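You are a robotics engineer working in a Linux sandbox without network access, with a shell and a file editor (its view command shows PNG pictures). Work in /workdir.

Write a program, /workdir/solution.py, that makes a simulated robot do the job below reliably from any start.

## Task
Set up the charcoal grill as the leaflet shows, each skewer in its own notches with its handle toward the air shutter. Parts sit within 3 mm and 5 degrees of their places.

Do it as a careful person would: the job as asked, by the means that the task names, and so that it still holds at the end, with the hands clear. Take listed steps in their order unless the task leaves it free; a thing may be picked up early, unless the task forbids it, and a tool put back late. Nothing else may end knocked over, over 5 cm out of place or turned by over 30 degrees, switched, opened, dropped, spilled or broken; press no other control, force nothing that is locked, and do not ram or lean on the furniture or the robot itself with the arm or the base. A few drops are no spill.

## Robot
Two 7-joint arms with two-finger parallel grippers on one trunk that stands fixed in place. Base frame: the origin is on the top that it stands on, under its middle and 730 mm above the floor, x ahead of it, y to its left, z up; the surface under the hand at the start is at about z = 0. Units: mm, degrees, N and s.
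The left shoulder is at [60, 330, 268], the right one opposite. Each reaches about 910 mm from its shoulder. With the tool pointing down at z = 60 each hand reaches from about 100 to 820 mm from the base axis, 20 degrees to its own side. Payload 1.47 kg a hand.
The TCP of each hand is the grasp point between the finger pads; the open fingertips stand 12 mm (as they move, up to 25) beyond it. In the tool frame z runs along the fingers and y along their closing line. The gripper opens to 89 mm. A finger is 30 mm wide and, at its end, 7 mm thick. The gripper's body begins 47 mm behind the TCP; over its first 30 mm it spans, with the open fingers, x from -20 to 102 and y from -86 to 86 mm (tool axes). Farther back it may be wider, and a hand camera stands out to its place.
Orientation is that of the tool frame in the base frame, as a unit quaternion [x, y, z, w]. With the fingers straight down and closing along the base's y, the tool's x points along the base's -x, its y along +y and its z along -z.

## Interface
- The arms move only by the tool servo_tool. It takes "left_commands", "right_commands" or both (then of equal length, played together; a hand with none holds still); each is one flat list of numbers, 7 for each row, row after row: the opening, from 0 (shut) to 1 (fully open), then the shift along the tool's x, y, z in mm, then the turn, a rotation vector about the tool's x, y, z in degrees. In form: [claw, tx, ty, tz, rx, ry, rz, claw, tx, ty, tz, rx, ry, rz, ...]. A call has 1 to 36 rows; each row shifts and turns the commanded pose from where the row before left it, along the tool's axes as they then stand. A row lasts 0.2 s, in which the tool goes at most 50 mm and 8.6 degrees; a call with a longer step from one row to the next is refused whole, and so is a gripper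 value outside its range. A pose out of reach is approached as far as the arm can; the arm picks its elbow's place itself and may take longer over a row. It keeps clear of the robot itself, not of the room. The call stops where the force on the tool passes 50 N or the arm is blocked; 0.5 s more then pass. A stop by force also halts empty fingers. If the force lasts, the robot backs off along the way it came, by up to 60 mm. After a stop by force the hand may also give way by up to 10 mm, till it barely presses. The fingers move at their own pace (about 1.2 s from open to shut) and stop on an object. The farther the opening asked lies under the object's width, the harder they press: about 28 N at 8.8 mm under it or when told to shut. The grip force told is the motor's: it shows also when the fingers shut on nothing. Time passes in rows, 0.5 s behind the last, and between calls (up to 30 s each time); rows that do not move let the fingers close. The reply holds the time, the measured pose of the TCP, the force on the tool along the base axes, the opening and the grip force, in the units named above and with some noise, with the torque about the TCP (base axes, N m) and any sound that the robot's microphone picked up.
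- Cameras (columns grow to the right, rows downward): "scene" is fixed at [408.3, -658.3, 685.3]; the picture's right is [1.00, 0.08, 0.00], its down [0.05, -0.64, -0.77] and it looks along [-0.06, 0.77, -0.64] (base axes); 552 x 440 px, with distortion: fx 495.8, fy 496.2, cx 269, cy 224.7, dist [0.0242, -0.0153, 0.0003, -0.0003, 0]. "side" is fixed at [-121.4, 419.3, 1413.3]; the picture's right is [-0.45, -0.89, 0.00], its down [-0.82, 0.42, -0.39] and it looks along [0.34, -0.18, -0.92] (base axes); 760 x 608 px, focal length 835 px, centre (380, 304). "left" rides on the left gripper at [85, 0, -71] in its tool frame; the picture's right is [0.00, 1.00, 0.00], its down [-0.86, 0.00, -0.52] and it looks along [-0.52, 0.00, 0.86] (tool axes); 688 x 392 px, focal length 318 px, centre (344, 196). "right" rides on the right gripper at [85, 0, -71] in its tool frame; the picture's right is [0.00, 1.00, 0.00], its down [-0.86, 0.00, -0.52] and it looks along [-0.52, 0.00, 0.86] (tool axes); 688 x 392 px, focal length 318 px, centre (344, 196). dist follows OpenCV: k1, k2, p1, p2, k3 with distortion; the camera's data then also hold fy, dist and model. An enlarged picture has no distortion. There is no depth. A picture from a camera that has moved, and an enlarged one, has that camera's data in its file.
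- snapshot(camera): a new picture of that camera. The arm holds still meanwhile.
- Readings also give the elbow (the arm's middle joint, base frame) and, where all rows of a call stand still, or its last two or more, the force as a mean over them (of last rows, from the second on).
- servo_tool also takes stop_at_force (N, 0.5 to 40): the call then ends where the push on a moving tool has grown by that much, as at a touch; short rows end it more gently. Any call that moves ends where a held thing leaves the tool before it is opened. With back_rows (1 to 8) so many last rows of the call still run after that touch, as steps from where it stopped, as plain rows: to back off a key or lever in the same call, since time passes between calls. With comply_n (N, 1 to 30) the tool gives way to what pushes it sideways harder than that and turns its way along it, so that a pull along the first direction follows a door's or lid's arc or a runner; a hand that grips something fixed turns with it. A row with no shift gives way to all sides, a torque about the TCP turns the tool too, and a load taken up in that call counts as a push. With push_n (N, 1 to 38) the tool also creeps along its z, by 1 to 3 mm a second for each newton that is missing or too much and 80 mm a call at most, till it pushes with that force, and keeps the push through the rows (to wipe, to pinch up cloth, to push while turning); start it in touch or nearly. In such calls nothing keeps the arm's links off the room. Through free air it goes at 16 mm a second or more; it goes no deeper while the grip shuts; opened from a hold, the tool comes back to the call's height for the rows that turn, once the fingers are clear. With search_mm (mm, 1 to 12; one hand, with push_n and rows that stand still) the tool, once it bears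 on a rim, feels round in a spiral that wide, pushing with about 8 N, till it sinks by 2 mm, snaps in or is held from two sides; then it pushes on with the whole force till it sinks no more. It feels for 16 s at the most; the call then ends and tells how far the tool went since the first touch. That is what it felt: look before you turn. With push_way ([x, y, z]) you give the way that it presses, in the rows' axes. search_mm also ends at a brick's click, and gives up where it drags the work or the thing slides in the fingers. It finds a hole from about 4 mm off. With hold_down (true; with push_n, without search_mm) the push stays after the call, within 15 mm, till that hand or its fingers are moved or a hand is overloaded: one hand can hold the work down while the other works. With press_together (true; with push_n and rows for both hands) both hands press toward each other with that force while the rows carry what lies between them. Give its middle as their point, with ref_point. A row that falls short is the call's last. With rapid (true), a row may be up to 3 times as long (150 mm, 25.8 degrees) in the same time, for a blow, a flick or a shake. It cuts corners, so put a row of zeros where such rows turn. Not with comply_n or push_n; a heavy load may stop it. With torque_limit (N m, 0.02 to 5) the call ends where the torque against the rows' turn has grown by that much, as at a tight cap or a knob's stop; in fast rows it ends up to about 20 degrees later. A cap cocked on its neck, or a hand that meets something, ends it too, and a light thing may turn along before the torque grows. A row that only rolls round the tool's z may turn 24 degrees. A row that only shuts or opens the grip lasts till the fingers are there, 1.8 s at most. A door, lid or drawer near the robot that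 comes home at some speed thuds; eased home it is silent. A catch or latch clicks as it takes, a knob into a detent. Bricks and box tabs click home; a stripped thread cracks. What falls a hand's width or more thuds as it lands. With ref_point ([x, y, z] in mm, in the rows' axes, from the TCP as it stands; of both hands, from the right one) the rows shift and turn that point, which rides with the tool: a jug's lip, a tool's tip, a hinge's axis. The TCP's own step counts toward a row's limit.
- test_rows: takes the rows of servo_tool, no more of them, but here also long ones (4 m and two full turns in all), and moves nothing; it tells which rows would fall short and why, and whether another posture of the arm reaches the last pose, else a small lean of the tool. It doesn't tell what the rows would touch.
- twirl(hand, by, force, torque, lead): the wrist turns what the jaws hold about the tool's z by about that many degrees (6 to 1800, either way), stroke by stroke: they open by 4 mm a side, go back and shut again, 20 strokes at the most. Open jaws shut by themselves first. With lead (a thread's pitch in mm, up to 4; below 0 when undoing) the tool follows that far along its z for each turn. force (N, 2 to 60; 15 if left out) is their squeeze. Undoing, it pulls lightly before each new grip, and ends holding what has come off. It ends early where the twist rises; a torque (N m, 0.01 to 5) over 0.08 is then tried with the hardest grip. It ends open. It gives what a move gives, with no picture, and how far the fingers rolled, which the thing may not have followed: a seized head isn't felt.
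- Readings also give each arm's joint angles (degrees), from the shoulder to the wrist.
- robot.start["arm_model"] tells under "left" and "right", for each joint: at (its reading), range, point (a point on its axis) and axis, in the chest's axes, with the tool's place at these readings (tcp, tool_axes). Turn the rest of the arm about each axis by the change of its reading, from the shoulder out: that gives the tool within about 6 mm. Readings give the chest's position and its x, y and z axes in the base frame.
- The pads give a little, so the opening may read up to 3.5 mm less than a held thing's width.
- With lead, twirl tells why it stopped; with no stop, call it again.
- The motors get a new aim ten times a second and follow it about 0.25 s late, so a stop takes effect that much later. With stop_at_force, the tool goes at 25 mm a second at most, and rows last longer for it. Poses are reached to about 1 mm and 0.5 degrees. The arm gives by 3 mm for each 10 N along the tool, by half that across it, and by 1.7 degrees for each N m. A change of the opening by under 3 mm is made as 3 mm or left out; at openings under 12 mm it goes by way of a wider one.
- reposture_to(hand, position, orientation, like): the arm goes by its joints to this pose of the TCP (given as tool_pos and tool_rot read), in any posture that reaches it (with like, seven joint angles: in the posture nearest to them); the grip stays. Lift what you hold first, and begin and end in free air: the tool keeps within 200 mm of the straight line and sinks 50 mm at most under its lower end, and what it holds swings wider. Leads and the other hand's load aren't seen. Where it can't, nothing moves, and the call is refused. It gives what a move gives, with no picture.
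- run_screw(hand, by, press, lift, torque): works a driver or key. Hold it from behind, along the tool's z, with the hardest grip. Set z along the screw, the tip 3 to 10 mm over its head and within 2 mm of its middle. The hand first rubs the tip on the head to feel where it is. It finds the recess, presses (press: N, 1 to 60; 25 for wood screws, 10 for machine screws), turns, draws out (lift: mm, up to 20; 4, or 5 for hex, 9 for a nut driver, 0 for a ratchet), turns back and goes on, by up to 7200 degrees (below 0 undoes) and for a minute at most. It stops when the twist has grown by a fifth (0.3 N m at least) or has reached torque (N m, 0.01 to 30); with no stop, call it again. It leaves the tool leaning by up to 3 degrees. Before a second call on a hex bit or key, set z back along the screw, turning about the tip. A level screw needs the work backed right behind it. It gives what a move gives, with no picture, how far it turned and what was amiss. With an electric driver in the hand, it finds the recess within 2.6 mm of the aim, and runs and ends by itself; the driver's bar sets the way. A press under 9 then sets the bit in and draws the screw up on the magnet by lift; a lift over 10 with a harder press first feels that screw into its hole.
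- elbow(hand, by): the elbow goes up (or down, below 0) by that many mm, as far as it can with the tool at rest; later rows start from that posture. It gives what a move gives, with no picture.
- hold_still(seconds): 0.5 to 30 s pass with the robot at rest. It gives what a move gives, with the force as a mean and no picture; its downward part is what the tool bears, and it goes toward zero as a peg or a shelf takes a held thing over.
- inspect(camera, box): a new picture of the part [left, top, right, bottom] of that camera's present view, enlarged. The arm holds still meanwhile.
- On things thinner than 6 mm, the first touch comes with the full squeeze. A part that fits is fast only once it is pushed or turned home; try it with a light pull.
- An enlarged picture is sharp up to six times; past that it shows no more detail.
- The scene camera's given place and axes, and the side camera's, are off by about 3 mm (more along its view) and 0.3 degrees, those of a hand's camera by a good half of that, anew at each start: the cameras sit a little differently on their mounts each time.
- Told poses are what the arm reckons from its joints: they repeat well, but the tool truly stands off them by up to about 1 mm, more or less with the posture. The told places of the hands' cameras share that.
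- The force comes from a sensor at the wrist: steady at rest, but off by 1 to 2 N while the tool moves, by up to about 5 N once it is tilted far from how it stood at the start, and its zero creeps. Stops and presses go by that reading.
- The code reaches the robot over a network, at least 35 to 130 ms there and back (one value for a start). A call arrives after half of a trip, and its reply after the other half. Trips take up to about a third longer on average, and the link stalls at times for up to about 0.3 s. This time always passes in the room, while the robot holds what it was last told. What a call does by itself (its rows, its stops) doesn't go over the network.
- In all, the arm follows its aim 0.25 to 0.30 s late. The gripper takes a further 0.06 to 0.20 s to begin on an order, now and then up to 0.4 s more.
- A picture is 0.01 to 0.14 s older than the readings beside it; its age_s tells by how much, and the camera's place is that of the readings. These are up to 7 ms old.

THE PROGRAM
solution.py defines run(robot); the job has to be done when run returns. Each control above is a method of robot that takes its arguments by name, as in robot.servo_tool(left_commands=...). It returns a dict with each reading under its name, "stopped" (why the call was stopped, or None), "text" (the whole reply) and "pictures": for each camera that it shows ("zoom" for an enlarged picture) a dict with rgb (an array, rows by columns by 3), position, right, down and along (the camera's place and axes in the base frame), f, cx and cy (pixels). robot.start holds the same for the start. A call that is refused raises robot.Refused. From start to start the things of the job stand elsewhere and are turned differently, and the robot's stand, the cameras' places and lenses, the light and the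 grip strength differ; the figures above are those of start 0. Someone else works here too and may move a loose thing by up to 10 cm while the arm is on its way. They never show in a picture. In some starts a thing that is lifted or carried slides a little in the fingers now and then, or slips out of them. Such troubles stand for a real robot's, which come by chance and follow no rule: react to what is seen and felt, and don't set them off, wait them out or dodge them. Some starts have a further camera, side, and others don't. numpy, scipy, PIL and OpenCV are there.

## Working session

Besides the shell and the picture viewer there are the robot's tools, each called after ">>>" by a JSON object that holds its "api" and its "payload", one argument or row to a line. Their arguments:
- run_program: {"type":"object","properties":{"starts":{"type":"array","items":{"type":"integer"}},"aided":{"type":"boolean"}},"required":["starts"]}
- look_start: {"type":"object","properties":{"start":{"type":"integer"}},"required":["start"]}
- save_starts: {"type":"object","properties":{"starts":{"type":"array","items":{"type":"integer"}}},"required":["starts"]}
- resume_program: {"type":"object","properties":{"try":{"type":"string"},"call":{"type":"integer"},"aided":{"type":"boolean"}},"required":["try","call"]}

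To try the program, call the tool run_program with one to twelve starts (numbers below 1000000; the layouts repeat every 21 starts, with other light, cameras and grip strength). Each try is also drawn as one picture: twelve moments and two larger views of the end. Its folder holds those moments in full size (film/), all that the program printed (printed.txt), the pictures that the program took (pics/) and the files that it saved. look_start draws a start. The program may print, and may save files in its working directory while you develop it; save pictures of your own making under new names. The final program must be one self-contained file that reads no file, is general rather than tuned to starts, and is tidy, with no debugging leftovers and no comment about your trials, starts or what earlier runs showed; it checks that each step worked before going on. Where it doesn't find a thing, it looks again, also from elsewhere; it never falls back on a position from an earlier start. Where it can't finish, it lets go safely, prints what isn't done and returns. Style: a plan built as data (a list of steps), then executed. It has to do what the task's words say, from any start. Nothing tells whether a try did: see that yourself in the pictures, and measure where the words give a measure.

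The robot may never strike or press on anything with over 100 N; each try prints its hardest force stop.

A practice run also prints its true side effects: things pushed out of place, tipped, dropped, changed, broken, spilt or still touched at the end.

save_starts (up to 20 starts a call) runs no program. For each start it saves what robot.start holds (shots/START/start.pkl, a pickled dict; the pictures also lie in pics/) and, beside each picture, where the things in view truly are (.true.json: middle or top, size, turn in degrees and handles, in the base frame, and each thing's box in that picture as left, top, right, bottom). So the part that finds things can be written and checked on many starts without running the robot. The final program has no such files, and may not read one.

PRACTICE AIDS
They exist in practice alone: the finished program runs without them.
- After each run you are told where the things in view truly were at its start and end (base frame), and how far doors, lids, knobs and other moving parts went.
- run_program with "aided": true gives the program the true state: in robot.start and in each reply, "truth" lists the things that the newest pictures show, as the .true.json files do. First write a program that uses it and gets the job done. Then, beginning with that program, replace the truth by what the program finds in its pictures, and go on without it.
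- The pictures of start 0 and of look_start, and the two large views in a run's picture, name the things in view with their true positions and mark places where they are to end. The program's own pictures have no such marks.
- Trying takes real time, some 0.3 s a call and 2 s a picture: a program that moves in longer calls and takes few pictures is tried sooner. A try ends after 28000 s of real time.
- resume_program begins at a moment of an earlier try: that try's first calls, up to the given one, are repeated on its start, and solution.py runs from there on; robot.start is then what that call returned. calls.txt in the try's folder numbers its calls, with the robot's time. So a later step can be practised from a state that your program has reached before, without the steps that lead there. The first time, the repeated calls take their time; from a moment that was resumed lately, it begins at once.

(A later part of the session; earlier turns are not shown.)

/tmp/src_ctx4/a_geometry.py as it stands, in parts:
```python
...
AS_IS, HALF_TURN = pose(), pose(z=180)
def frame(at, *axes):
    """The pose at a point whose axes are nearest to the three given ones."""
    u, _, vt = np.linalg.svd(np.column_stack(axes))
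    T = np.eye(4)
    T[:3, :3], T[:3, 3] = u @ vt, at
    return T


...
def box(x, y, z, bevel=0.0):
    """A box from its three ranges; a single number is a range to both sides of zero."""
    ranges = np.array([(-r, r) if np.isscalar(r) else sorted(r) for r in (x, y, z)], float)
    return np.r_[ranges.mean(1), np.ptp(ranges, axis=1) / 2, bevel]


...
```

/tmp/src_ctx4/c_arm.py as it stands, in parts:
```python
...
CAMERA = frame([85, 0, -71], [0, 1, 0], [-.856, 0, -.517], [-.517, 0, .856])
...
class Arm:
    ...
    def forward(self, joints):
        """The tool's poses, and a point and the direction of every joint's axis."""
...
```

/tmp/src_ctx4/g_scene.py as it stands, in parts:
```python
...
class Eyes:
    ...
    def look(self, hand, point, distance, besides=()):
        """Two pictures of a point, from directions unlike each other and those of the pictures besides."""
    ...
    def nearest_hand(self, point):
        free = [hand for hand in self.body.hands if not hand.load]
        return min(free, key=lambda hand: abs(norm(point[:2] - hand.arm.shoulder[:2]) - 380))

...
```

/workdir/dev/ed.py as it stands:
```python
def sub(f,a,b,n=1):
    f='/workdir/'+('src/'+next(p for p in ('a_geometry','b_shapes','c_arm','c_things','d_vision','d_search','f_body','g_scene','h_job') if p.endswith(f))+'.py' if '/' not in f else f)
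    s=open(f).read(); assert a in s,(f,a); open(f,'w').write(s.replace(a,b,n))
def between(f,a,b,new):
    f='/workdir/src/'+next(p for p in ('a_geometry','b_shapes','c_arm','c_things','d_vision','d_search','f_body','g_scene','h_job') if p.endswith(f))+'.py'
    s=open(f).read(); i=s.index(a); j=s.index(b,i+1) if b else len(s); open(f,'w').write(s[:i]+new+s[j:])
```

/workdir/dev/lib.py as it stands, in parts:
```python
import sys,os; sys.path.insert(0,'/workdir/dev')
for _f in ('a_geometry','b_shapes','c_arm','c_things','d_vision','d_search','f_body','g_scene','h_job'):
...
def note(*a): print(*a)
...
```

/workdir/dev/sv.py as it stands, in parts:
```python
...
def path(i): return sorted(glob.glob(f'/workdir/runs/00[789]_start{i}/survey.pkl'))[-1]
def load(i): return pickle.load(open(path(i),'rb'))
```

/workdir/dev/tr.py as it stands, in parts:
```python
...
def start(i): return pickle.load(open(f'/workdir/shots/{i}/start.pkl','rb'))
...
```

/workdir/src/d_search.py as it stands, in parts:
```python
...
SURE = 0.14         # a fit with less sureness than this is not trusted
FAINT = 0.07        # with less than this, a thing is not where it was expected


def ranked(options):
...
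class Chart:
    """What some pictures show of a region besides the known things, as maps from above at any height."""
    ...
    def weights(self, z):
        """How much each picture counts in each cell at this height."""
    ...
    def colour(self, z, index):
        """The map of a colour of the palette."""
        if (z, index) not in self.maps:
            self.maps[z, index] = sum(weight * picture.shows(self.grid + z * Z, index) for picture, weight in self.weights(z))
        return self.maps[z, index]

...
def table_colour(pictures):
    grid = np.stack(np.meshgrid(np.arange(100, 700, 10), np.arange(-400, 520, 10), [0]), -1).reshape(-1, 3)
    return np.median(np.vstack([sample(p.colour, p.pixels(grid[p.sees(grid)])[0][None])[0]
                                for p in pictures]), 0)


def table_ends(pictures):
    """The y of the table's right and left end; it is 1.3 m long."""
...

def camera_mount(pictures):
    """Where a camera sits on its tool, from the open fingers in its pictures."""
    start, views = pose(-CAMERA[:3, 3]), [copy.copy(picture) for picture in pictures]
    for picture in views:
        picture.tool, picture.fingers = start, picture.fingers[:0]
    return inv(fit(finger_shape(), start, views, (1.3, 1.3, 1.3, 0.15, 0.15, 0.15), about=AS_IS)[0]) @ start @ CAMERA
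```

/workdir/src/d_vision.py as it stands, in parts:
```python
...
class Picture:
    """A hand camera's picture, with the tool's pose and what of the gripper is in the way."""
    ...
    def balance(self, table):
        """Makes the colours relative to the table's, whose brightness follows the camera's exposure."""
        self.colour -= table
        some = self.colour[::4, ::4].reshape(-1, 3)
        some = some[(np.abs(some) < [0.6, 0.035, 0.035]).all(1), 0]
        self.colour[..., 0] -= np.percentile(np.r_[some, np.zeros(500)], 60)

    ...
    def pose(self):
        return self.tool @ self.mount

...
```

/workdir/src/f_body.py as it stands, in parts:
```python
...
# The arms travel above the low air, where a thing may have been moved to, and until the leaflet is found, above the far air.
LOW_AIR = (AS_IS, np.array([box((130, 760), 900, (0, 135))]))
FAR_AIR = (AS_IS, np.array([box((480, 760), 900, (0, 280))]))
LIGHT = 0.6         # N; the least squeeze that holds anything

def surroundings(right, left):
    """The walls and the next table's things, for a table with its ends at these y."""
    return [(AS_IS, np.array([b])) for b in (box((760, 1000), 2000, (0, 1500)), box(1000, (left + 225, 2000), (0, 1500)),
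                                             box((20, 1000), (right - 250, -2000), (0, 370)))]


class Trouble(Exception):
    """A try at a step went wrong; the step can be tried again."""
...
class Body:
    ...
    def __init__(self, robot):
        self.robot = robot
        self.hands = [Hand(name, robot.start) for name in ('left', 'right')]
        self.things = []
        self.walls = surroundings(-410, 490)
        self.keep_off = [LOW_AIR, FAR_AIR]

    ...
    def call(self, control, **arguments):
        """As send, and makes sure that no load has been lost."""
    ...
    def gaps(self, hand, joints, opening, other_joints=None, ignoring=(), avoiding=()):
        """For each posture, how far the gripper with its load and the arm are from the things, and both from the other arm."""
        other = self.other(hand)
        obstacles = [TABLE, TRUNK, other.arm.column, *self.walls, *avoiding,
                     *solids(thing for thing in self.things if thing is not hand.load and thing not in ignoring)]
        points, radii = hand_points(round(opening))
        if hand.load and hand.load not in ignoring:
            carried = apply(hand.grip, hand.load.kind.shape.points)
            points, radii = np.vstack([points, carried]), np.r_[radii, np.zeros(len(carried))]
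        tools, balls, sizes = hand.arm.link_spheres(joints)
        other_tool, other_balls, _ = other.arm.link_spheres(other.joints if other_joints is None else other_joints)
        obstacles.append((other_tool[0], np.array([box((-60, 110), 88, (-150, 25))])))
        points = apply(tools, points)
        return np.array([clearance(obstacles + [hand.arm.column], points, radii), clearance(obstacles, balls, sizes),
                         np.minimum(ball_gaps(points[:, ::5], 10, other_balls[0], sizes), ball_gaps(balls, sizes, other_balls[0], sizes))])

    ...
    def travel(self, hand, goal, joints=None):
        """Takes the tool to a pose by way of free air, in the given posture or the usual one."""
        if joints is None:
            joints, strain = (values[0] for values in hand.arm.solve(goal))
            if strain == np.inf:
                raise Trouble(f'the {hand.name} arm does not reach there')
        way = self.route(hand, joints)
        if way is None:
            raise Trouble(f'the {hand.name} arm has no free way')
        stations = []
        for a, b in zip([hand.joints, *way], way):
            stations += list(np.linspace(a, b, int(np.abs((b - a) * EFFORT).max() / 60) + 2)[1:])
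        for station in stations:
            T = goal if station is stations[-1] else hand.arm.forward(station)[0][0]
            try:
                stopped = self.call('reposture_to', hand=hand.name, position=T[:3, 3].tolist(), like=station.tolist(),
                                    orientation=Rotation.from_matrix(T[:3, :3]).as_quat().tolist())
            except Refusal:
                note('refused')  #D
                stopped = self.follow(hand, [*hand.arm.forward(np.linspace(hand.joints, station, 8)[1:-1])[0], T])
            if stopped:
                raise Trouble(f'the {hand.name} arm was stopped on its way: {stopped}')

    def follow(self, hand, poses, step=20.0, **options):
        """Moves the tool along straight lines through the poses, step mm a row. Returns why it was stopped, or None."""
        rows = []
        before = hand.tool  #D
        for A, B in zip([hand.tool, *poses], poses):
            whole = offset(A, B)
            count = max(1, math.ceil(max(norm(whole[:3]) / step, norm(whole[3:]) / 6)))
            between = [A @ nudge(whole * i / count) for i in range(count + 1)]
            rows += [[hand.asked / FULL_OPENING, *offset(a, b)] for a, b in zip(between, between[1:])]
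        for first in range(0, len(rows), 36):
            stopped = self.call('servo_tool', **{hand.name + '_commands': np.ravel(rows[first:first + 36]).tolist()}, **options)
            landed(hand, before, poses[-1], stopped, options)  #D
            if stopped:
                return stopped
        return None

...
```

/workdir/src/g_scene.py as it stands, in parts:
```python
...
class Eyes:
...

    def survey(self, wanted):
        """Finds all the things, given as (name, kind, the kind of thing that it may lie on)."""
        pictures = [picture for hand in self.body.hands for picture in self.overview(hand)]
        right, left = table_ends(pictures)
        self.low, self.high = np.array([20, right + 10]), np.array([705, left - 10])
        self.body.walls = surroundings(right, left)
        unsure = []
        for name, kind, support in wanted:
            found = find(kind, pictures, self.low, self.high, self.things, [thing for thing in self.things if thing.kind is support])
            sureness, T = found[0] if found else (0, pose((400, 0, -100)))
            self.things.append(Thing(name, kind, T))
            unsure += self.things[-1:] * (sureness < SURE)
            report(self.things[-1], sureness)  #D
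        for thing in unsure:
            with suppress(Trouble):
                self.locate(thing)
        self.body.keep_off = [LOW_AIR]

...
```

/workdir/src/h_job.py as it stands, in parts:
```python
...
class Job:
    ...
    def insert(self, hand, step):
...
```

View /workdir/v/a.png

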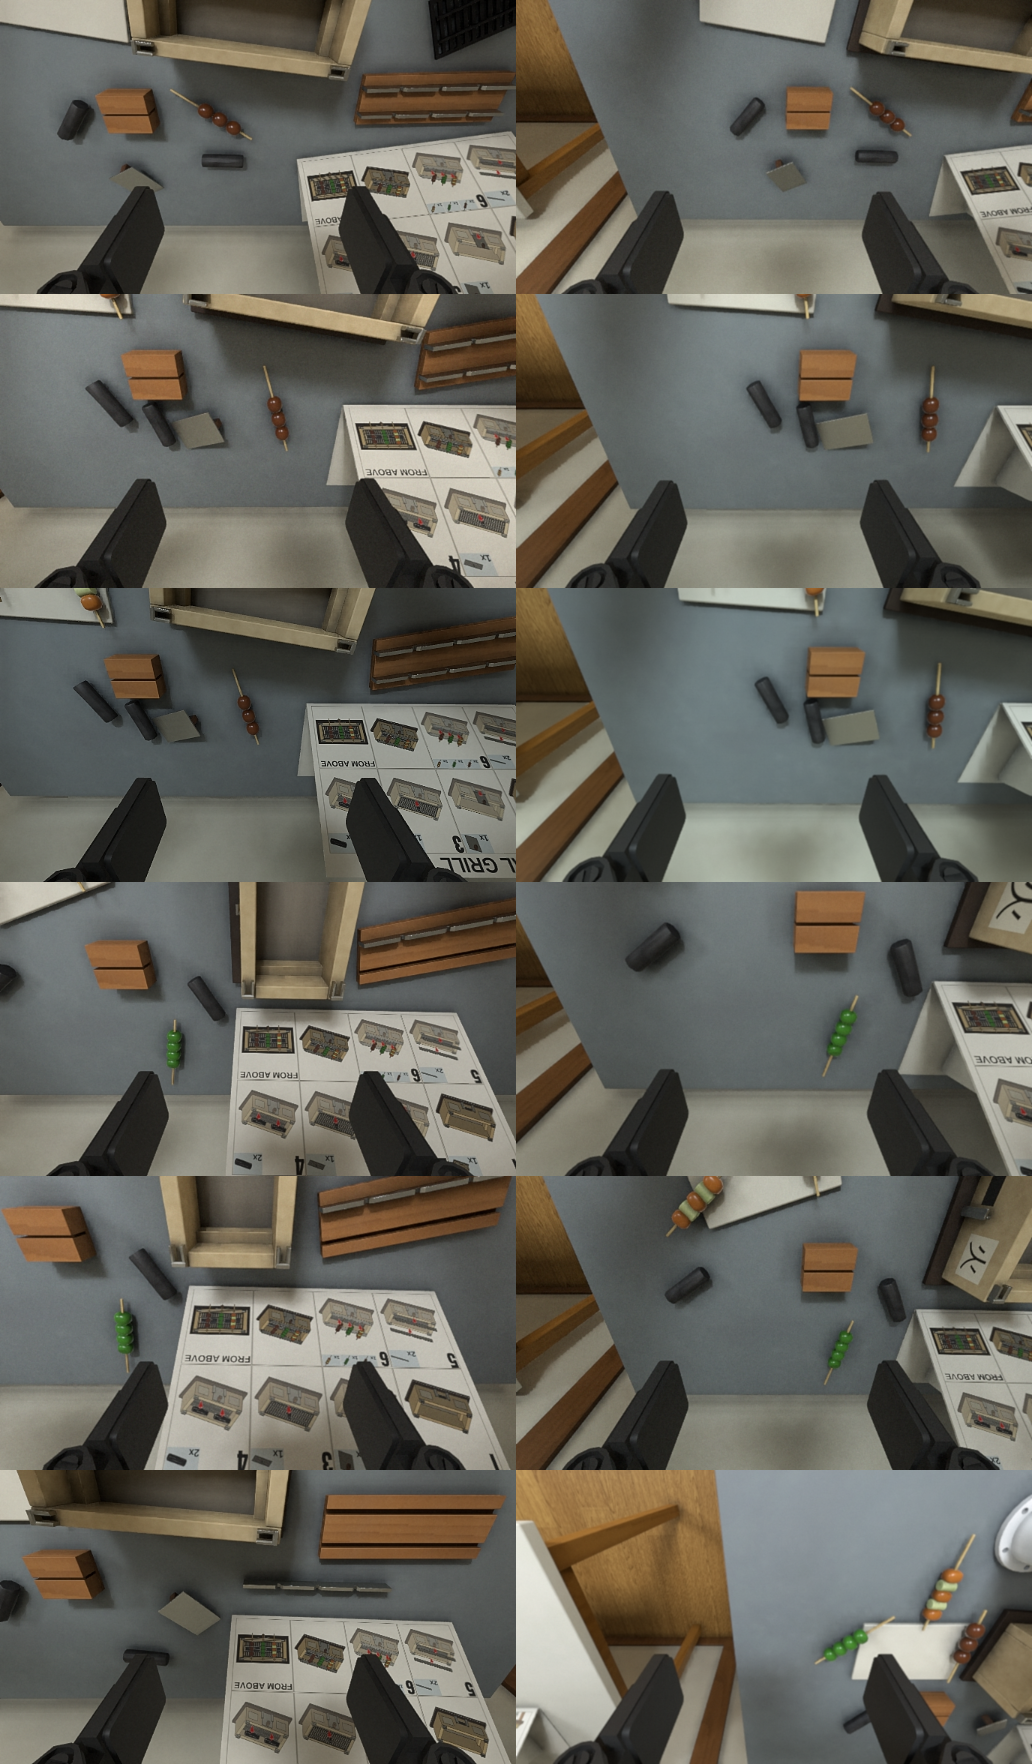

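```bash
cd /workdir; cp -r src /tmp/src_ctx5; sed -n 1,60p src/b_shapes.py; cat > dev/t_back.py <<'E'
from lib import *
for i in map(int,sys.argv[1:]):
    d=pickle.load(open(f'shots/{i}/start.pkl','rb')); ps=[]
    for h in ('left','right'):
        T=frame(d[h+'_tool_pos'],*Rotation.from_quat(d[h+'_tool_rot']).as_matrix().T)
        p=Picture(d['pictures'][h],T,88.8,CAMERA); p.balance(table_colour([p])); ps.append(p)
    chart=Chart(ps,(600,-500),(900,500)); xs=chart.grid[:,0,0]
    shown=sum(w for _,w in chart.weights(0)).sum(1); tab=chart.colour(0,0).sum(1)
    print(i,np.rint(100*tab/shown)[10:60:2].astype(int), xs[np.cumsum(np.clip(tab-0.2*shown-1,-10,10)).argmax()])
E
dev/py dev/t_back.py $(seq 0 39)
```

```text
# ---------------------------------------------------------------- shapes

# Brightness, red over green and green over blue, as logarithms relative to the table: mean and spread.
COLOURS = {
    'table': ((0.0, 0.0, 0.0), (0.5, 0.04, 0.04)),
    'clay': ((-0.2, 0.16, 0.28), (0.9, 0.06, 0.11)),
    'umber': ((-1.2, 0.19, 0.2), (0.6, 0.09, 0.13)),
    'wood': ((-0.25, 0.39, 0.43), (0.6, 0.08, 0.1)),
    'white': ((0.55, 0.06, 0.06), (0.3, 0.05, 0.06)),
    'steel': ((0.0, 0.07, 0.09), (0.8, 0.04, 0.05)),
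    'polished': ((0.35, 0.04, 0.04), (0.7, 0.05, 0.08)),
    'iron': ((-1.3, 0.02, -0.01), (0.6, 0.1, 0.1)),
    'coal': ((-0.95, 0.04, 0.0), (0.45, 0.06, 0.07)),
    'rubber': ((-1.0, 0.06, 0.07), (0.5, 0.1, 0.1)),
    'bamboo': ((0.3, 0.15, 0.28), (0.5, 0.07, 0.12)),
    'chicken': ((-0.25, 0.5, 0.66), (0.6, 0.1, 0.16)),
    'leek': ((0.35, 0.0, 0.31), (0.5, 0.06, 0.1)),
    'pepper': ((-0.55, -0.5, 0.86), (0.8, 0.16, 0.3)),
    'meat': ((-0.8, 0.52, 0.39), (0.6, 0.1, 0.13)),
}
PALETTE = np.array(list(COLOURS.values()), np.float32)
STEEL, GLINT = list(COLOURS).index('steel'), np.array([(0.6, 0.01, -0.02), (0.25, 0.03, 0.035)], np.float32)
COAL = list(COLOURS).index('coal')
ROUND = 2.5     # an edge with a larger radius shows only as a silhouette


def likeness(colours, kind):
    """How well colours match the palette's entry, from 0 to 1. Steel may also glint."""
    def mismatch(entry):
        return (((colours - entry[..., 0, :]) / entry[..., 1, :]) ** 2).sum(-1)

    least = mismatch(PALETTE[kind])
    if np.any(kind == STEEL):
        least = np.where(kind == STEEL, np.minimum(least, mismatch(GLINT)), least)
    return 1 / (1 + least / 4) ** 2


def edge(start, end, normals, radius=0.0, spacing=3.0):
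    """Samples along an edge between two faces: centre of its rounding, direction, both normals, radius."""
    length = norm(end - start)
    count = max(1, int(length / spacing)) if length > 2 else 0
    inset = radius * (normals[0] + normals[1]) / (1 + normals[0] @ normals[1])
    rows = np.tile(np.r_[start - inset, unit(end - start), normals[0], normals[1], radius], (count, 1))
    rows[:, :3] += (np.arange(count)[:, None] + 0.5) / max(count, 1) * (end - start)
    return rows


def prism(corners, y, radius=0.0):
    """The edges of a polygon in the x-z plane (corners anticlockwise) drawn out over the range y."""
    corners = np.array([(x, 0, z) for x, z in corners], float)
    ends = np.array([(0, y[0], 0), (0, y[1], 0)], float)
    sides = unit(np.roll(corners, -1, 0) - corners)
    normals = np.cross((0, 1, 0), sides)
    rows = []
    for i, corner in enumerate(corners):
        if normals[i - 1] @ sides[i] < 0:
            rows.append(edge(corner + ends[0], corner + ends[1], (normals[i - 1], normals[i]), radius))
        for end, way in zip(ends, (-1, 1)):
0 [62 62 64 66 68 71 73 72 72 72 72 72 73 74 75 76 62 21 16 15 14 13 13 12 12] 776.0
1 [75 75 76 76 75 75 75 73 73 72 74 73 72 71 69 67 34 12 11 10 10  9  9  9  9] 768.0
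2 [59 59 60 60 62 62 62 64 64 64 64 63 62 61 61 62 19 15 16 16 15 16 17 18 17] 764.0
3 [47 47 48 48 50 56 59 60 61 61 62 62 62 62 61 59 26 15 15 14 13 13 12 12 11] 768.0
4 [67 68 70 72 73 75 77 78 78 78 78 77 77 77 76 75 41 13 11 11 10 10 10 10 10] 768.0
5 [65 66 65 65 66 67 67 67 67 68 68 69 70 70 71 73 66 21 16 15 14 14 12 12 12] 776.0
6 [78 78 78 78 77 77 79 78 78 77 77 76 78 78 77 75 29 11 10 10  9  9  9  9  9] 768.0
7 [72 73 76 76 76 76 77 77 77 75 19 12 12 12 11 12 12 12 12 12 12 12 12 11 11] 716.0
8 [60 61 62 62 63 64 66 66 67 66 66 66 65 65 66 65 54 19 15 15 14 14 13 12 12] 772.0
9 [62 64 63 62 62 61 64 65 64 63 34 16 16 15 15 14 14 14 15 15 15 15 15 15 15] 720.0
10 [76 78 80 81 80 79 79 79 79 81 82 81 80 79 77 72 32 10 10  9  9  9  9  9  9] 768.0
11 [66 67 66 67 67 67 67 68 69 71 71 72 75 76 76 75 56 17 15 14 13 13 13 13 13] 772.0
12 [58 59 58 58 59 60 61 63 66 68 68 68 65 63 62 61 41 13 12 11 10 10  9  9  9] 768.0
13 [63 63 64 65 64 65 65 65 66 68 67 68 70 69 69 67 38 11 10 10 10  9  9  9  9] 768.0
14 [64 65 66 67 67 67 68 69 70 71 72 73 73 75 77 77 29 15 15 14 14 14 14 14 14] 768.0
15 [42 45 52 54 56 57 58 58 59 60 60 60 63 62 64 63 55 42 40 36 34 32 30 29 28] 896.0
16 [35 37 46 48 48 49 48 50 50 51 54 53 49 52 53 56 55 52 52 50 45 41 37 35 33] 896.0
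17 [77 77 76 77 76 76 76 76 75 77 79 79 79 79 78 78 61 14 12 12 11 10 10 10 10] 772.0
18 [69 69 69 70 69 69 68 69 68 67 68 70 69 69 69 68 21  6 11 11 11 11 11 11 11] 768.0
19 [63 65 66 67 66 66 66 66 68 68 67 68 69 68 68 66 42 14 10 10  9  9  9  9  9] 772.0
20 [69 69 69 69 68 69 70 73 74 74 75 75 75 75 74 74 36 13 12 12 12 12 11 11 11] 768.0
21 [66 68 71 75 77 77 80 81 81 81 81 81 80 79 79 78 40 14 13 12 11 12 12 12 12] 768.0
22 [73 72 72 74 72 72 72 71 70 71 74 73 73 72 72 70 19 10 10 10 10  9  9  9  9] 764.0
23 [57 57 58 58 57 59 58 60 61 61 62 64 64 65 66 66 42 17 17 15 14 14 14 13 13] 772.0
24 [48 48 48 48 51 56 60 63 63 63 64 65 65 64 65 63 33 18 16 15 14 14 13 12 12] 772.0
25 [65 66 66 67 69 72 74 75 74 74 73 74 74 75 76 74 34 13 13 12 12 11 12 12 12] 768.0
26 [68 69 70 70 70 71 72 71 71 71 71 72 73 73 74 75 68 18 13 12 12 11 11 11 11] 772.0
27 [74 74 74 75 75 74 73 73 73 73 73 74 75 75 74 65 18 11 11 10 10 10  9  9  9] 764.0
28 [74 75 79 80 79 80 81 80 79 78 24 12 12 12 12 12 12 12 12 12 12 12 11 11 11] 720.0
29 [66 67 68 68 69 70 70 71 71 71 72 72 72 72 71 73 60 14 13 13 12 11 11 11 10] 772.0
30 [60 58 61 63 65 65 66 66 64 61 40 36 33 29 26 25 26 26 26 25 24 24 24 24 25] 896.0
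31 [74 75 76 77 77 77 77 76 76 78 80 78 78 77 76 70 30 11 10  9  9  9  9  9  9] 768.0
32 [66 67 67 67 68 68 68 68 69 70 70 71 72 71 70 68 41 15 13 12 11 11 10 10 10] 772.0
33 [57 57 58 58 59 59 59 60 62 64 64 64 64 62 62 61 28 14 13 12 11 11 11 11 11] 768.0
34 [60 59 59 61 61 60 60 61 61 62 63 64 65 65 66 66 55 25 13 12 12 11 10 10 10] 776.0
35 [65 66 65 66 67 67 67 67 68 68 69 70 72 73 76 78 37 15 15 14 14 14 13 13 13] 768.0
36 [54 55 57 58 59 61 63 65 67 68 68 68 69 69 69 71 54 24 17 16 15 15 14 14 13] 776.0
37 [41 40 43 45 45 44 45 46 44 44 44 44 42 42 42 42 44 36 36 37 35 33 32 29 30] 896.0
38 [70 70 69 69 69 69 69 69 69 69 70 71 70 70 70 70 40 16 15 14 13 12 12 12 11] 772.0
39 [64 67 67 67 66 65 66 67 68 69 70 72 73 73 73 73 57 18 14 14 13 12 11 11 11] 772.0
```

```bash
cd /workdir; cat > /tmp/e.py <<'E'
import sys; sys.path.insert(0,'/workdir/dev')
from ed import *
sub('search','''def camera_mount(pictures):''','''def table_back(pictures, y):
    """The x at which the table ends at the wall behind it, round about this y. None if that does not show."""
    chart = Chart(pictures, (NEAREST_WALL - 30, y - 250), (900, y + 250))
    shown = sum(weight for _, weight in chart.weights(0))
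    shares = chart.colour(0, 0) / (shown + 1e-3)
    drops = ((shares[:-6] - shares[6:]) * (np.minimum(shown[:-6], shown[6:]) > 0.5)).sum(1)
    near = drops > 0.8 * drops.max()
    return chart.grid[3 + near.argmax(), 0, 0] + 4 if drops.max() > 7 else None


def camera_mount(pictures):''')
sub('search','''FAINT = 0.07        # with less than this, a thing is not where it was expected
''','''FAINT = 0.07        # with less than this, a thing is not where it was expected
NEAREST_WALL = 660  # until the wall behind the table has been seen, it is taken to be this near
''')
sub('body','''def surroundings(right, left):
    """The walls and the next table's things, for a table with its ends at these y."""
    return [(AS_IS, np.array([b])) for b in (box((760, 1000), 2000, (0, 1500)), box(1000, (left + 225, 2000), (0, 1500)),''',
'''def surroundings(right, left, back):
    """The walls and the next table's things, for a table with its ends at these y and its far edge at this x."""
    return [(AS_IS, np.array([b])) for b in (box((back - 7, 1200), 2000, (0, 1500)), box(1000, (left + 225, 2000), (0, 1500)),''')
sub('body','surroundings(-410, 490)','surroundings(-410, 490, NEAREST_WALL)')
sub('body','[LOW_AIR, FAR_AIR]','[FAR_AIR, LOW_AIR]')
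sub('body','box((130, 760), 900, (0, 135))','box((130, 900), 900, (0, 135))')
sub('body','box((480, 760), 900, (0, 280))','box((480, 900), 900, (0, 280))')
sub('body','''        obstacles.append((other_tool[0], np.array([box((-60, 110), 88, (-150, 25))])))''','''        obstacles.append((other_tool[0], GRIPPER))''')
sub('arm','''TRUNK = ''','''GRIPPER = np.array([box((-60, 110), 88, (-150, 25))])           # all the room that a hand takes, in tool axes
TRUNK = ''')
between('body','''        for station in stations:
            T = goal''','''    def follow(self''','''        for station in stations:
            before = hand.joints
            stopped = self.swing(hand, station, goal if station is stations[-1] else None)
            if stopped:
                if 'left the tool' not in stopped:
                    self.keep_off.append((hand.tool, GRIPPER))
                    self.swing(hand, before)
                raise Trouble(f'the {hand.name} arm was stopped on its way: {stopped}')

    def swing(self, hand, joints, tool=None):
        """Takes the arm to a posture near by, and the tool to just this pose. Returns why it was stopped, or None."""
        T = hand.arm.forward(joints)[0][0] if tool is None else tool
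        try:
            return self.call('reposture_to', hand=hand.name, position=T[:3, 3].tolist(), like=joints.tolist(),
                             orientation=Rotation.from_matrix(T[:3, :3]).as_quat().tolist())
        except Refusal:
            note('refused')  #D
            return self.follow(hand, [*hand.arm.forward(np.linspace(hand.joints, joints, 8)[1:-1])[0], T])

''')
sub('body','''        """Takes the tool to a pose by way of free air, in the given posture or the usual one."""''','''        """Takes the tool to a pose by way of free air, in the given posture or the usual one.

        If it meets something, it goes back and keeps off that spot from then on."""''')
sub('scene','''        right, left = table_ends(pictures)
        self.low, self.high = np.array([20, right + 10]), np.array([705, left - 10])
        self.body.walls = surroundings(right, left)
''','''        self.measure_table(pictures)
''')
sub('scene','''    def survey(self, wanted):''','''    def measure_table(self, pictures):
        """Finds the table's edges, and with them the walls. The far edge is looked for on the right, clear of the leaflet."""
        right, left = table_ends(pictures)
        spot, back = np.array([NEAREST_WALL, right + 330, 0]), None
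        for distance in (420, 360, 480):
            back = back or table_back(self.look(self.nearest_hand(spot), spot, distance), spot[1])
        note('table', right, left, back)  #D
        back = back or NEAREST_WALL
        self.low, self.high = np.array([20, right + 10]), np.array([back - 60, left - 10])
        self.body.walls = surroundings(right, left, back)

    def survey(self, wanted):''')
sub('scene','self.body.keep_off = [LOW_AIR]','del self.body.keep_off[0]')
E
dev/py /tmp/e.py; cat dev/ed.py; sed -n '/def travel/,/def follow/p' src/f_body.py; cat > dev/t_back.py <<'E'
from lib import *
for i in map(int,sys.argv[1:]):
    d=pickle.load(open(f'shots/{i}/start.pkl','rb')); ps=[]
    for h in ('left','right'):
        T=frame(d[h+'_tool_pos'],*Rotation.from_quat(d[h+'_tool_rot']).as_matrix().T)
        p=Picture(d['pictures'][h],T,88.8,CAMERA); p.balance(table_colour([p])); ps.append(p)
    print(i,table_back(ps,-120),end='; ')
E
dev/py dev/t_back.py $(seq 0 39); cat dev/t_sim.py
```

```text
def sub(f,a,b,n=1):
    f='/workdir/'+('src/'+next(p for p in ('a_geometry','b_shapes','c_arm','c_things','d_vision','d_search','f_body','g_scene','h_job') if p.endswith(f))+'.py' if '/' not in f else f)
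    s=open(f).read(); assert a in s,(f,a); open(f,'w').write(s.replace(a,b,n))
def between(f,a,b,new):
    f='/workdir/src/'+next(p for p in ('a_geometry','b_shapes','c_arm','c_things','d_vision','d_search','f_body','g_scene','h_job') if p.endswith(f))+'.py'
    s=open(f).read(); i=s.index(a); j=s.index(b,i+1) if b else len(s); open(f,'w').write(s[:i]+new+s[j:])
    def travel(self, hand, goal, joints=None):
        """Takes the tool to a pose by way of free air, in the given posture or the usual one.

        If it meets something, it goes back and keeps off that spot from then on."""
        if joints is None:
            joints, strain = (values[0] for values in hand.arm.solve(goal))
            if strain == np.inf:
                raise Trouble(f'the {hand.name} arm does not reach there')
        way = self.route(hand, joints)
        if way is None:
            raise Trouble(f'the {hand.name} arm has no free way')
        stations = []
        for a, b in zip([hand.joints, *way], way):
            stations += list(np.linspace(a, b, int(np.abs((b - a) * EFFORT).max() / 60) + 2)[1:])
        for station in stations:
            before = hand.joints
            stopped = self.swing(hand, station, goal if station is stations[-1] else None)
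            if stopped:
                if 'left the tool' not in stopped:
                    self.keep_off.append((hand.tool, GRIPPER))
                    self.swing(hand, before)
                raise Trouble(f'the {hand.name} arm was stopped on its way: {stopped}')

    def swing(self, hand, joints, tool=None):
        """Takes the arm to a posture near by, and the tool to just this pose. Returns why it was stopped, or None."""
        T = hand.arm.forward(joints)[0][0] if tool is None else tool
        try:
            return self.call('reposture_to', hand=hand.name, position=T[:3, 3].tolist(), like=joints.tolist(),
                             orientation=Rotation.from_matrix(T[:3, :3]).as_quat().tolist())
        except Refusal:
            note('refused')  #D
            return self.follow(hand, [*hand.arm.forward(np.linspace(hand.joints, joints, 8)[1:-1])[0], T])

    def follow(self, hand, poses, step=20.0, **options):
0 770.0; 1 762.0; 2 762.0; 3 762.0; 4 766.0; 5 770.0; 6 762.0; 7 714.0; 8 766.0; 9 714.0; 10 762.0; 11 766.0; 12 766.0; 13 766.0; 14 762.0; 15 766.0; 16 778.0; 17 766.0; 18 762.0; 19 766.0; 20 762.0; 21 766.0; 22 762.0; 23 766.0; 24 766.0; 25 766.0; 26 770.0; 27 762.0; 28 714.0; 29 766.0; 30 714.0; 31 762.0; 32 766.0; 33 762.0; 34 770.0; 35 762.0; 36 770.0; 37 762.0; 38 766.0; 39 766.0; """kinematic dry run with perfect sight: t_sim.py LAYOUT[:SEED] ... (a seed scatters the loose parts and the grill anew)"""
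from t_plan import *
import lib
class Sim:
    class Refused(Exception): pass
    def __init__(s,job): s.job=job; s.start=job.body.robot.start; s.q={h.name:h.joints.copy() for h in job.body.hands}; s.w={h.name:88.8 for h in job.body.hands}; s.T={h.name:h.tool for h in job.body.hands}; s.n=0; s.worst=[99,99,99]
    def reply(s):
        r={'stopped':None}; s.n+=1
        for n in s.q: r.update({n+'_tool_pos':s.T[n][:3,3],n+'_tool_rot':Rotation.from_matrix(s.T[n][:3,:3]).as_quat(),n+'_joint angles':s.q[n],n+'_grip_width':s.w[n],n+'_grip_force':20,n+'_ft_force':[0,0,0],n+'_moment':[0,0,0]})
        return r
    def hold_still(s,seconds): return s.reply()
    def reposture_to(s,hand,position,orientation,like):
        s.q[hand]=np.array(like); s.T[hand]=frame(position,*Rotation.from_quat(orientation).as_matrix().T); return s.reply()
    def servo_tool(s,**k):
        h=next(h for h in s.job.body.hands if h.name+'_commands' in k); n=h.name; rows=np.reshape(k[n+'_commands'],(-1,7)); T=s.T[n]
        for r in rows: T=T@nudge(r[1:])
        q,st=h.arm.solve(T,s.q[n])
        if st[0]<np.inf: s.q[n]=q[0]; s.T[n]=T
        s.w[n]=max(rows[-1,0]*88.8,s.width if rows[-1,0]<.26 else 0) if not h.load else h.grasp.width
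        return s.reply()
class Pic:
    def __init__(s,h): s.pose=h.tool@CAMERA
def scatter(job,seed):
    rng=np.random.default_rng(seed); lo,hi=job.eyes.low,job.eyes.high
    for t in [job.grill]+[t for t in job.things if t.kind.grasps]:
        if t is not job.grill and rng.random()<.4 and not (seed>=100 and t.kind.spills): continue
        for _ in range(500):
            if t is job.grill and seed>=100: break
            if t is job.grill: T=pose([*rng.uniform(-60,60,2),0])@t.pose@pose(z=rng.uniform(-8,8))
            else: T=pose([rng.uniform(130,660),rng.uniform(max(lo[1]+100,-600),min(hi[1]-100,620)),0],z=rng.uniform(0,360))@t.kind.sides[-1 if seed>=100 else 0]
            ob=solids(o for o in job.things if o is not t)+[TRUNK]+[h.arm.column for h in job.body.hands]
            if clearance(ob,apply(T,t.kind.shape.points)[None])[0]>20 and (t is job.grill or T[0,3]<job.things[1].pose[0,3] or abs(T[1,3]-job.things[1].pose[1,3])>260): t.pose=T; break
def dry(a):
    i,*seed=map(int,a.split(':')); job=setup(i); sim=Sim(job); job.body.robot=sim; e=job.eyes; out=[]; t0=time.time()
    if seed: scatter(job,seed[0])
    lib.note=lambda *a: out.append(a); lib.print=lambda *a: out.append(('T',a[0]))
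    e.picture=Pic; e.aligned=lambda p,t:p; e.review=lambda p:None; e.check=lambda t,p,d=2:(t.pose,.3 if p else 0,1); e.seek=lambda t,p,w,l=0:(.3*bool(p),t.pose); job.see_load=lambda h,p:None; job.astray=lambda s,p,m:False; lib.measure=lambda s,T,*a:(T,.3,1)
    take=job.take
    def tk(h,t,g): sim.width=g.width; take(h,t,g)
    job.take=tk; sim.width=0
    e.overview=lambda h:[]; e.sightings=lambda *a:[]
    job.carry_out(PLAN)
    ms=[(o[1].round().tolist(),round(o[2]),round(o[4],1)) for o in out if o[0]=='meeting']
    st=[f'{b[1][:4]}' for b,o in zip(out,out[1:]) if o[0]=='stage']; tr=Counter(o[1] for o in out if o[0]=='T')
    sys.stdout.write(f'{a} done {len(job.parts)} calls {sim.n} staged {st} {dict(tr)} {[m[2] for m in ms]} {time.time()-t0:.0f}s\n'); sys.stdout.flush(); return job
if __name__=='__main__':
    for a in sys.argv[1:]: dry(a)
```

```bash
cd /workdir; cat dev/lg.sh; grep -n "rail" runs/042_start29/log.txt | head -5; awk -F'[][ ]' '$2>480' runs/042_start29/log.txt | grep -v "still\|squeeze" | cut -c1-190 | head -170
```

```text
#!/bin/bash
# lg.sh RUN a b : the log between two calls, tightened
awk -v a=$2 -v b=$3 '{c=substr($1,2)+0} c>=a && c<=b' /workdir/runs/$1/log.txt | sed -E 's/ +/ /g; s/\[ /[/g; s/ \]/]/g; s/ [0-9]+s\]/]/' | grep -vE "${4:-squeeze|at grasp|from above}" | cut -c1-150
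3:[51 85s] seen rail holder [419. 526.   8.] up [-0. -0.  1.] 0.17 | true ([418.0, 525.0, 9.0], -81.0, 0) 2
10:[51 85s] seen rail [395. 521.  20.] up [-0. -0.  1.] 0.32 | true ([395.0, 522.0, 20.0], -81.0, 0) 1
11:[51 85s] seen rail [443. 531.  20.] up [-0.   -0.02  1.  ] 0.25 | true ([442.0, 529.0, 20.0], -81.0, 0) 2
121:[467 806s] seen rail [395. 522.  22.] up [ 0.   -0.01  1.  ] 0.22 | true ([394.0, 522.0, 20.0], -81.0, 0) 2
122:[467 806s] choose rail left 5 0 cost 0.3 pick [0.3 inf] put [0. 0.]
[485 832s] in hand [ 0.06 -0.01 -0.17] [0.17 0.63 0.13] 0.32 0.32 [-1.   0.5 -1.7]
[489 838s] in hand [ 0.07 -0.14  0.06] [0.17 0.63 0.13] 0.24 0.27 [-1.3  0.2 -1.9]
[489 838s] grill [-0.42 -0.45  0.5  -0.02  0.01 -0.1 ] 0.33
[489 838s] DROP rail [330. 191. 215.] 0.0
[493 844s] TROUBLE the rail slipped out of the fingers
[502 856s] dropped in? [ 0.54 -2.19 -1.05  0.21 -0.11 -0.09] 0.04
[508 864s] seen rail [399. 190.   3.] up [ 0.   -0.98  0.19] 0.28 | true ([401.0, 190.0, 3.0], -91.0, 90) 2
[508 864s] drag [43.65 24.39  0.  ] left 77 0.36 21
[511 875s] from above [ 0.36  0.3   0.09  0.04 -0.08 -0.  ]
[515 884s] before grasp [-0.42 -0.22  1.26 -0.03  0.25  0.02] 0.11
[517 891s] touched [ 1.01 -0.48  0.37  0.09  0.07  0.  ] [-1.1  0.3  1.2]
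[518 895s] dragged [44.7  24.96 -6.42] [-2.9 -0.7  3.9]
[526 907s] seen rail [403. 191.   4.] up [ 0. -1.  0.] 0.37 | true ([403.0, 191.0, 3.0], -90.0, 90) 1
[526 907s] drag [21.71 12.4   0.  ] left 45 0.0 21
[529 918s] from above [-0.08 -0.15  0.06 -0.   -0.05 -0.  ]
[533 926s] before grasp [ 0.   -0.11 -0.09 -0.   -0.05  0.01] 0.42
[536 935s] touched [-0.2  -0.53  0.68  0.16 -0.01  0.01] [-1.5  0.6  1.1]
[537 937s] dragged [21.93 13.   -0.68] [-1.6  0.6  1.4]
[545 950s] seen rail [415. 198.   4.] up [ 0.   -0.99  0.16] 0.34 | true ([416.0, 198.0, 3.0], -90.0, 90) 1
[545 950s] choose rail left 54 0 cost 9.1 pick [9.1 9.1] put [0. 0.]
[548 958s] from above [-0.24 -0.26 -0.18 -0.04  0.07  0.01]
[552 966s] before grasp [ 0.25  0.03 -0.59 -0.02 -0.04  0.01] 0.31
[554 970s] at grasp [-0.45 -0.33  0.25  0.04 -0.08 -0.01]
[557 974s] TROUBLE the fingers missed the rail
[566 989s] seen rail [409. 197.   4.] up [ 0.   -1.    0.03] 0.41 | true ([410.0, 197.0, 3.0], -88.0, 90) 1
[566 989s] choose rail left 31 0 cost 2.9 pick [2.9 1.9] put [0. 0.]
[569 997s] from above [-0.34 -0.13 -0.54 -0.01  0.13  0.01]
[573 1005s] before grasp [ 0.43 -0.14  0.2  -0.02  0.    0.01] 0.48
[575 1009s] at grasp [ 0.21  0.47 -0.21 -0.12  0.15 -0.07]
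[581 1015s] in hand [0.11 0.12 0.15] [ 0.23 -0.13  0.08] 0.33 0.34 [-1.3  1.  -2. ]
[582 1019s] meeting [324.87 -53.11 275.29] 155.0 0 1.38
[592 1034s] to take [ 0.07  1.36  0.23 -0.26 -0.11  0.03] 0.35
[595 1038s] to take [-0.07  0.25  0.09 -0.02  0.01  0.04] 0.31
[610 1062s] in hand [-0.04 -0.16  0.27] [-0.17  0.24  0.26] 0.26 0.28 [ 0.6 -0.1 -3. ]
[610 1062s] grill [-0.17  0.02  0.07 -0.03 -0.    0.22] 0.33
[613 1067s] in hand [-0.06 -0.17  0.03] [-0.17  0.24  0.26] 0.32 0.32 [ 0.6 -0.2 -2.6]
[613 1067s] grill [-0.04  0.01 -0.13 -0.04  0.01 -0.04] 0.32
[618 1071s] entry [ 0.02  0.3   0.4   0.05 -0.06 -0.03] [ 0.4 -0.1 -2.8] [0.15 0.07 0.01]
[619 1073s] lowered [ 0.32 -0.18  8.52  0.05  0.1   0.05] [ 0.1 -0.9 -3.4] [0.13 0.06 0.03]
[620 1076s] lowered [ 0.52 -0.21 -0.38  0.05  0.1  -0.03] [ 0.2 -0.9 -1.1] [0.27 0.09 0.05]
[636 1105s] PLACED back rail into its brackets [ 0.54  0.05 -0.18  0.29 -0.02 -0.04] 0.21 0.98
[643 1115s] seen rail [442. 529.  23.] up [-0.    0.01  1.  ] 0.43 | true ([442.0, 529.0, 20.0], -81.0, 0) 3
[643 1115s] choose rail left 0 0 cost 0.9 pick [0.8 inf] put [0. 0.]
[646 1120s] from above [-0.21 -0.41 -0.04  0.1   0.01  0.05]
[650 1129s] before grasp [ 0.17 -0.13 -0.08 -0.    0.02 -0.08] 0.48
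[655 1135s] at grasp [-0.06 -0.24  0.42  0.43  0.1  -0.18]
[661 1142s] in hand [ 0.23  0.08 -0.31] [0.02 0.42 0.1 ] 0.38 0.41 [-1.7  0.  -1.6]
[664 1147s] DROP rail [345. 259. 224.] 7.93
[668 1153s] TROUBLE the rail slipped out of the fingers
[676 1163s] seen rail [367. 261.   4.] up [ 0.   -1.   -0.06] 0.18 | true ([365.0, 261.0, 3.0], -89.0, 90) 2
[676 1163s] drag [ 43.84 -24.04  -0.  ] left 4 1.45 11
[679 1187s] from above [-0.2   0.14  0.47  0.01  0.12 -0.  ]
[683 1195s] before grasp [-0.01  0.05 -0.4   0.33 -0.15  0.02] 0.14
[688 1206s] touched [0.98 0.12 2.67 0.25 0.23 0.16] [-0.5 -0.2  1.7]
[689 1210s] dragged [ 42.23 -24.13  -6.5 ] [-4.   1.7  5.3]
[697 1222s] seen rail [367. 262.   4.] up [-0.   -1.   -0.03] 0.14 | true ([365.0, 261.0, 3.0], -89.0, 90) 2
[711 1289s] seen rail [366. 261.   4.] up [-0.   -1.   -0.02] 0.23 | true ([365.0, 261.0, 3.0], -89.0, 90) 2
[711 1289s] drag [ 43.87 -23.98  -0.  ] left 169 1.45 11
[714 1301s] from above [ 0.  0.  0. -0.  0.  0.]
[718 1310s] before grasp [-0.12  0.1   0.26  0.09  0.3  -0.03] 0.2
[723 1319s] touched [-0.98  0.72  0.9  -0.36 -0.05 -0.1 ] [-1.8  0.2  2. ]
[724 1324s] dragged [ 42.12 -24.3   -3.59] [-2.   0.1  1.4]
[732 1337s] seen rail [367. 261.   4.] up [ 0.01 -1.   -0.08] 0.15 | true ([367.0, 261.0, 3.0], -89.0, 90) 1
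[732 1337s] drag [ 43.9  -23.94  -0.  ] left 169 1.45 11
[735 1360s] from above [ 0.  0. -0. -0.  0. -0.]
[739 1369s] before grasp [0.15 0.1  0.2  0.27 0.04 0.02] 0.16
[744 1379s] touched [-0.78  0.15  0.86  0.31  0.08 -0.41] [-2.1 -0.1  1.8]
[745 1383s] dragged [ 43.55 -23.8   -3.46] [-1.8 -0.1  1.8]
[753 1395s] seen rail [369. 261.   4.] up [-0.   -1.   -0.04] 0.15 | true ([368.0, 260.0, 3.0], -89.0, 90) 1
[753 1395s] drag [ 43.6  -24.48  -0.  ] left 4 1.45 11
[756 1417s] from above [ 0.41  0.04  0.41  0.01  0.13 -0.01]
[760 1425s] before grasp [ 0.16 -0.09 -0.25  0.22 -0.11  0.02] 0.16
[765 1436s] touched [ 0.59  0.63  1.89  0.03  0.22 -0.04] [-1.7  0.7  1.7]
[766 1440s] dragged [ 43.18 -25.93  -6.03] [-2.2  0.2  1.4]
[775 1455s] seen rail [368. 260.   4.] up [ 0.02 -1.   -0.09] 0.19 | true ([368.0, 260.0, 3.0], -89.0, 90) 1
[775 1455s] drag [ 43.6  -24.48  -0.  ] left 4 1.45 11
[778 1478s] from above [-0.87  0.    0.89  0.   -0.42  0.02]
[782 1486s] before grasp [ 0.6   0.03 -0.59  0.28 -0.46  0.07] 0.11
[787 1496s] touched [-0.2   0.25  1.9  -0.12 -0.17  0.32] [-1.9  0.   1. ]
[788 1500s] dragged [ 42.39 -24.27  -6.05] [-2.2 -0.1  1.1]
[796 1513s] seen rail [368. 261.   3.] up [ 0.   -1.   -0.08] 0.15 | true ([368.0, 260.0, 3.0], -89.0, 90) 1
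[796 1513s] drag [ 43.63 -24.41  -0.  ] left 4 1.47 11
[799 1534s] from above [ 0.05  0.    0.88  0.01  0.04 -0.  ]
[803 1543s] before grasp [ 0.13 -0.27 -0.7   0.38 -0.09  0.01] 0.13
[808 1553s] touched [-0.    0.11  2.02  0.08  0.29 -0.03] [-1.9 -0.1  1.1]
[809 1557s] dragged [ 41.3  -24.63  -6.25] [-4.3  1.4  5.4]
[817 1569s] seen rail [549. 335.  13.] up [-0.01 -0.18  0.98] 0.1 | true ([368.0, 260.0, 3.0], -89.0, 90) 196
[830 1607s] seen rail [369. 261.   4.] up [-0.   -1.   -0.06] 0.17 | true ([368.0, 260.0, 3.0], -89.0, 90) 1
[830 1607s] drag [ 43.63 -24.42  -0.  ] left 4 1.45 11
[833 1630s] from above [ 0.05 -0.03  0.37  0.01  0.1  -0.  ]
[837 1638s] before grasp [ 0.17 -0.15 -0.27  0.29 -0.07  0.01] 0.15
[842 1649s] touched [ 0.62 -0.27  2.29  0.36 -0.09  0.17] [-2.  -0.3  1.4]
[843 1653s] dragged [ 41.9  -25.44  -6.3 ] [-2.8 -0.3  1.4]
[851 1666s] seen rail [368. 261.   4.] up [ 0.   -1.   -0.07] 0.19 | true ([367.0, 260.0, 3.0], -89.0, 90) 2
[851 1666s] drag [ 43.64 -24.4   -0.  ] left 4 1.45 11
[854 1690s] from above [ 0.08  0.22  0.93  0.01  0.16 -0.01]
[858 1698s] before grasp [ 0.28  0.26 -0.35  0.36 -0.3   0.03] 0.14
[862 1708s] touched [ 1.43 -0.29  2.57 -0.25  0.2   0.06] [-1.1 -0.8  1.9]
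[863 1712s] dragged [ 41.97 -24.01  -6.24] [-3.9  1.3  5.1]
[871 1724s] seen rail [551. 309.  13.] up [ 0.   -0.09  1.  ] 0.09 | true ([367.0, 261.0, 3.0], -89.0, 90) 190
[883 1786s] seen rail [368. 260.   5.] up [-0.   -1.   -0.06] 0.26 | true ([367.0, 261.0, 3.0], -89.0, 90) 2
[883 1786s] drag [ 43.65 -24.39  -0.  ] left 4 1.45 11
[886 1796s] from above [ 0.2   0.38  1.07  0.01  0.32 -0.01]
[890 1805s] before grasp [-0.32  0.71 -0.36  0.32 -0.02 -0.04] 0.14
[895 1815s] touched [ 0.75 -0.42  2.96  0.   -0.24  0.13] [-1.3 -0.4  1.5]
[896 1819s] dragged [ 42.79 -24.89  -6.54] [-2.1 -0.7  1.9]
[905 1834s] seen rail [368. 260.   4.] up [ 0.   -1.   -0.02] 0.28 | true ([367.0, 261.0, 3.0], -89.0, 90) 2
[905 1834s] drag [ 43.68 -24.33  -0.  ] left 4 1.45 11
[908 1847s] from above [-0.09  0.15  0.24  0.01 -0.    0.  ]
[912 1855s] before grasp [-0.27  0.11 -0.16  0.16  0.06  0.02] 0.15
[914 1863s] touched [ 0.35  0.08  2.33  0.72 -0.29  0.16] [-1.6 -0.8  1.2]
[915 1867s] dragged [ 41.75 -23.39  -6.49] [-3.8 -0.3  4.1]
[923 1881s] seen rail [368. 261.   4.] up [-0.   -1.   -0.06] 0.2 | true ([367.0, 261.0, 3.0], -89.0, 90) 1
[923 1881s] drag [ 43.68 -24.33  -0.  ] left 4 1.45 11
[926 1904s] from above [ 0.45  0.28  0.39  0.02  0.3  -0.01]
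[930 1913s] before grasp [-0.26  0.37 -0.11  0.35 -0.03 -0.03] 0.15
[935 1923s] touched [0.27 0.42 2.19 0.01 0.09 0.12] [-1.5  0.1  1.1]
[936 1927s] dragged [ 42.35 -25.14  -6.44] [-2.   0.3  1.7]
[938 1933s] cpu 453.77
```

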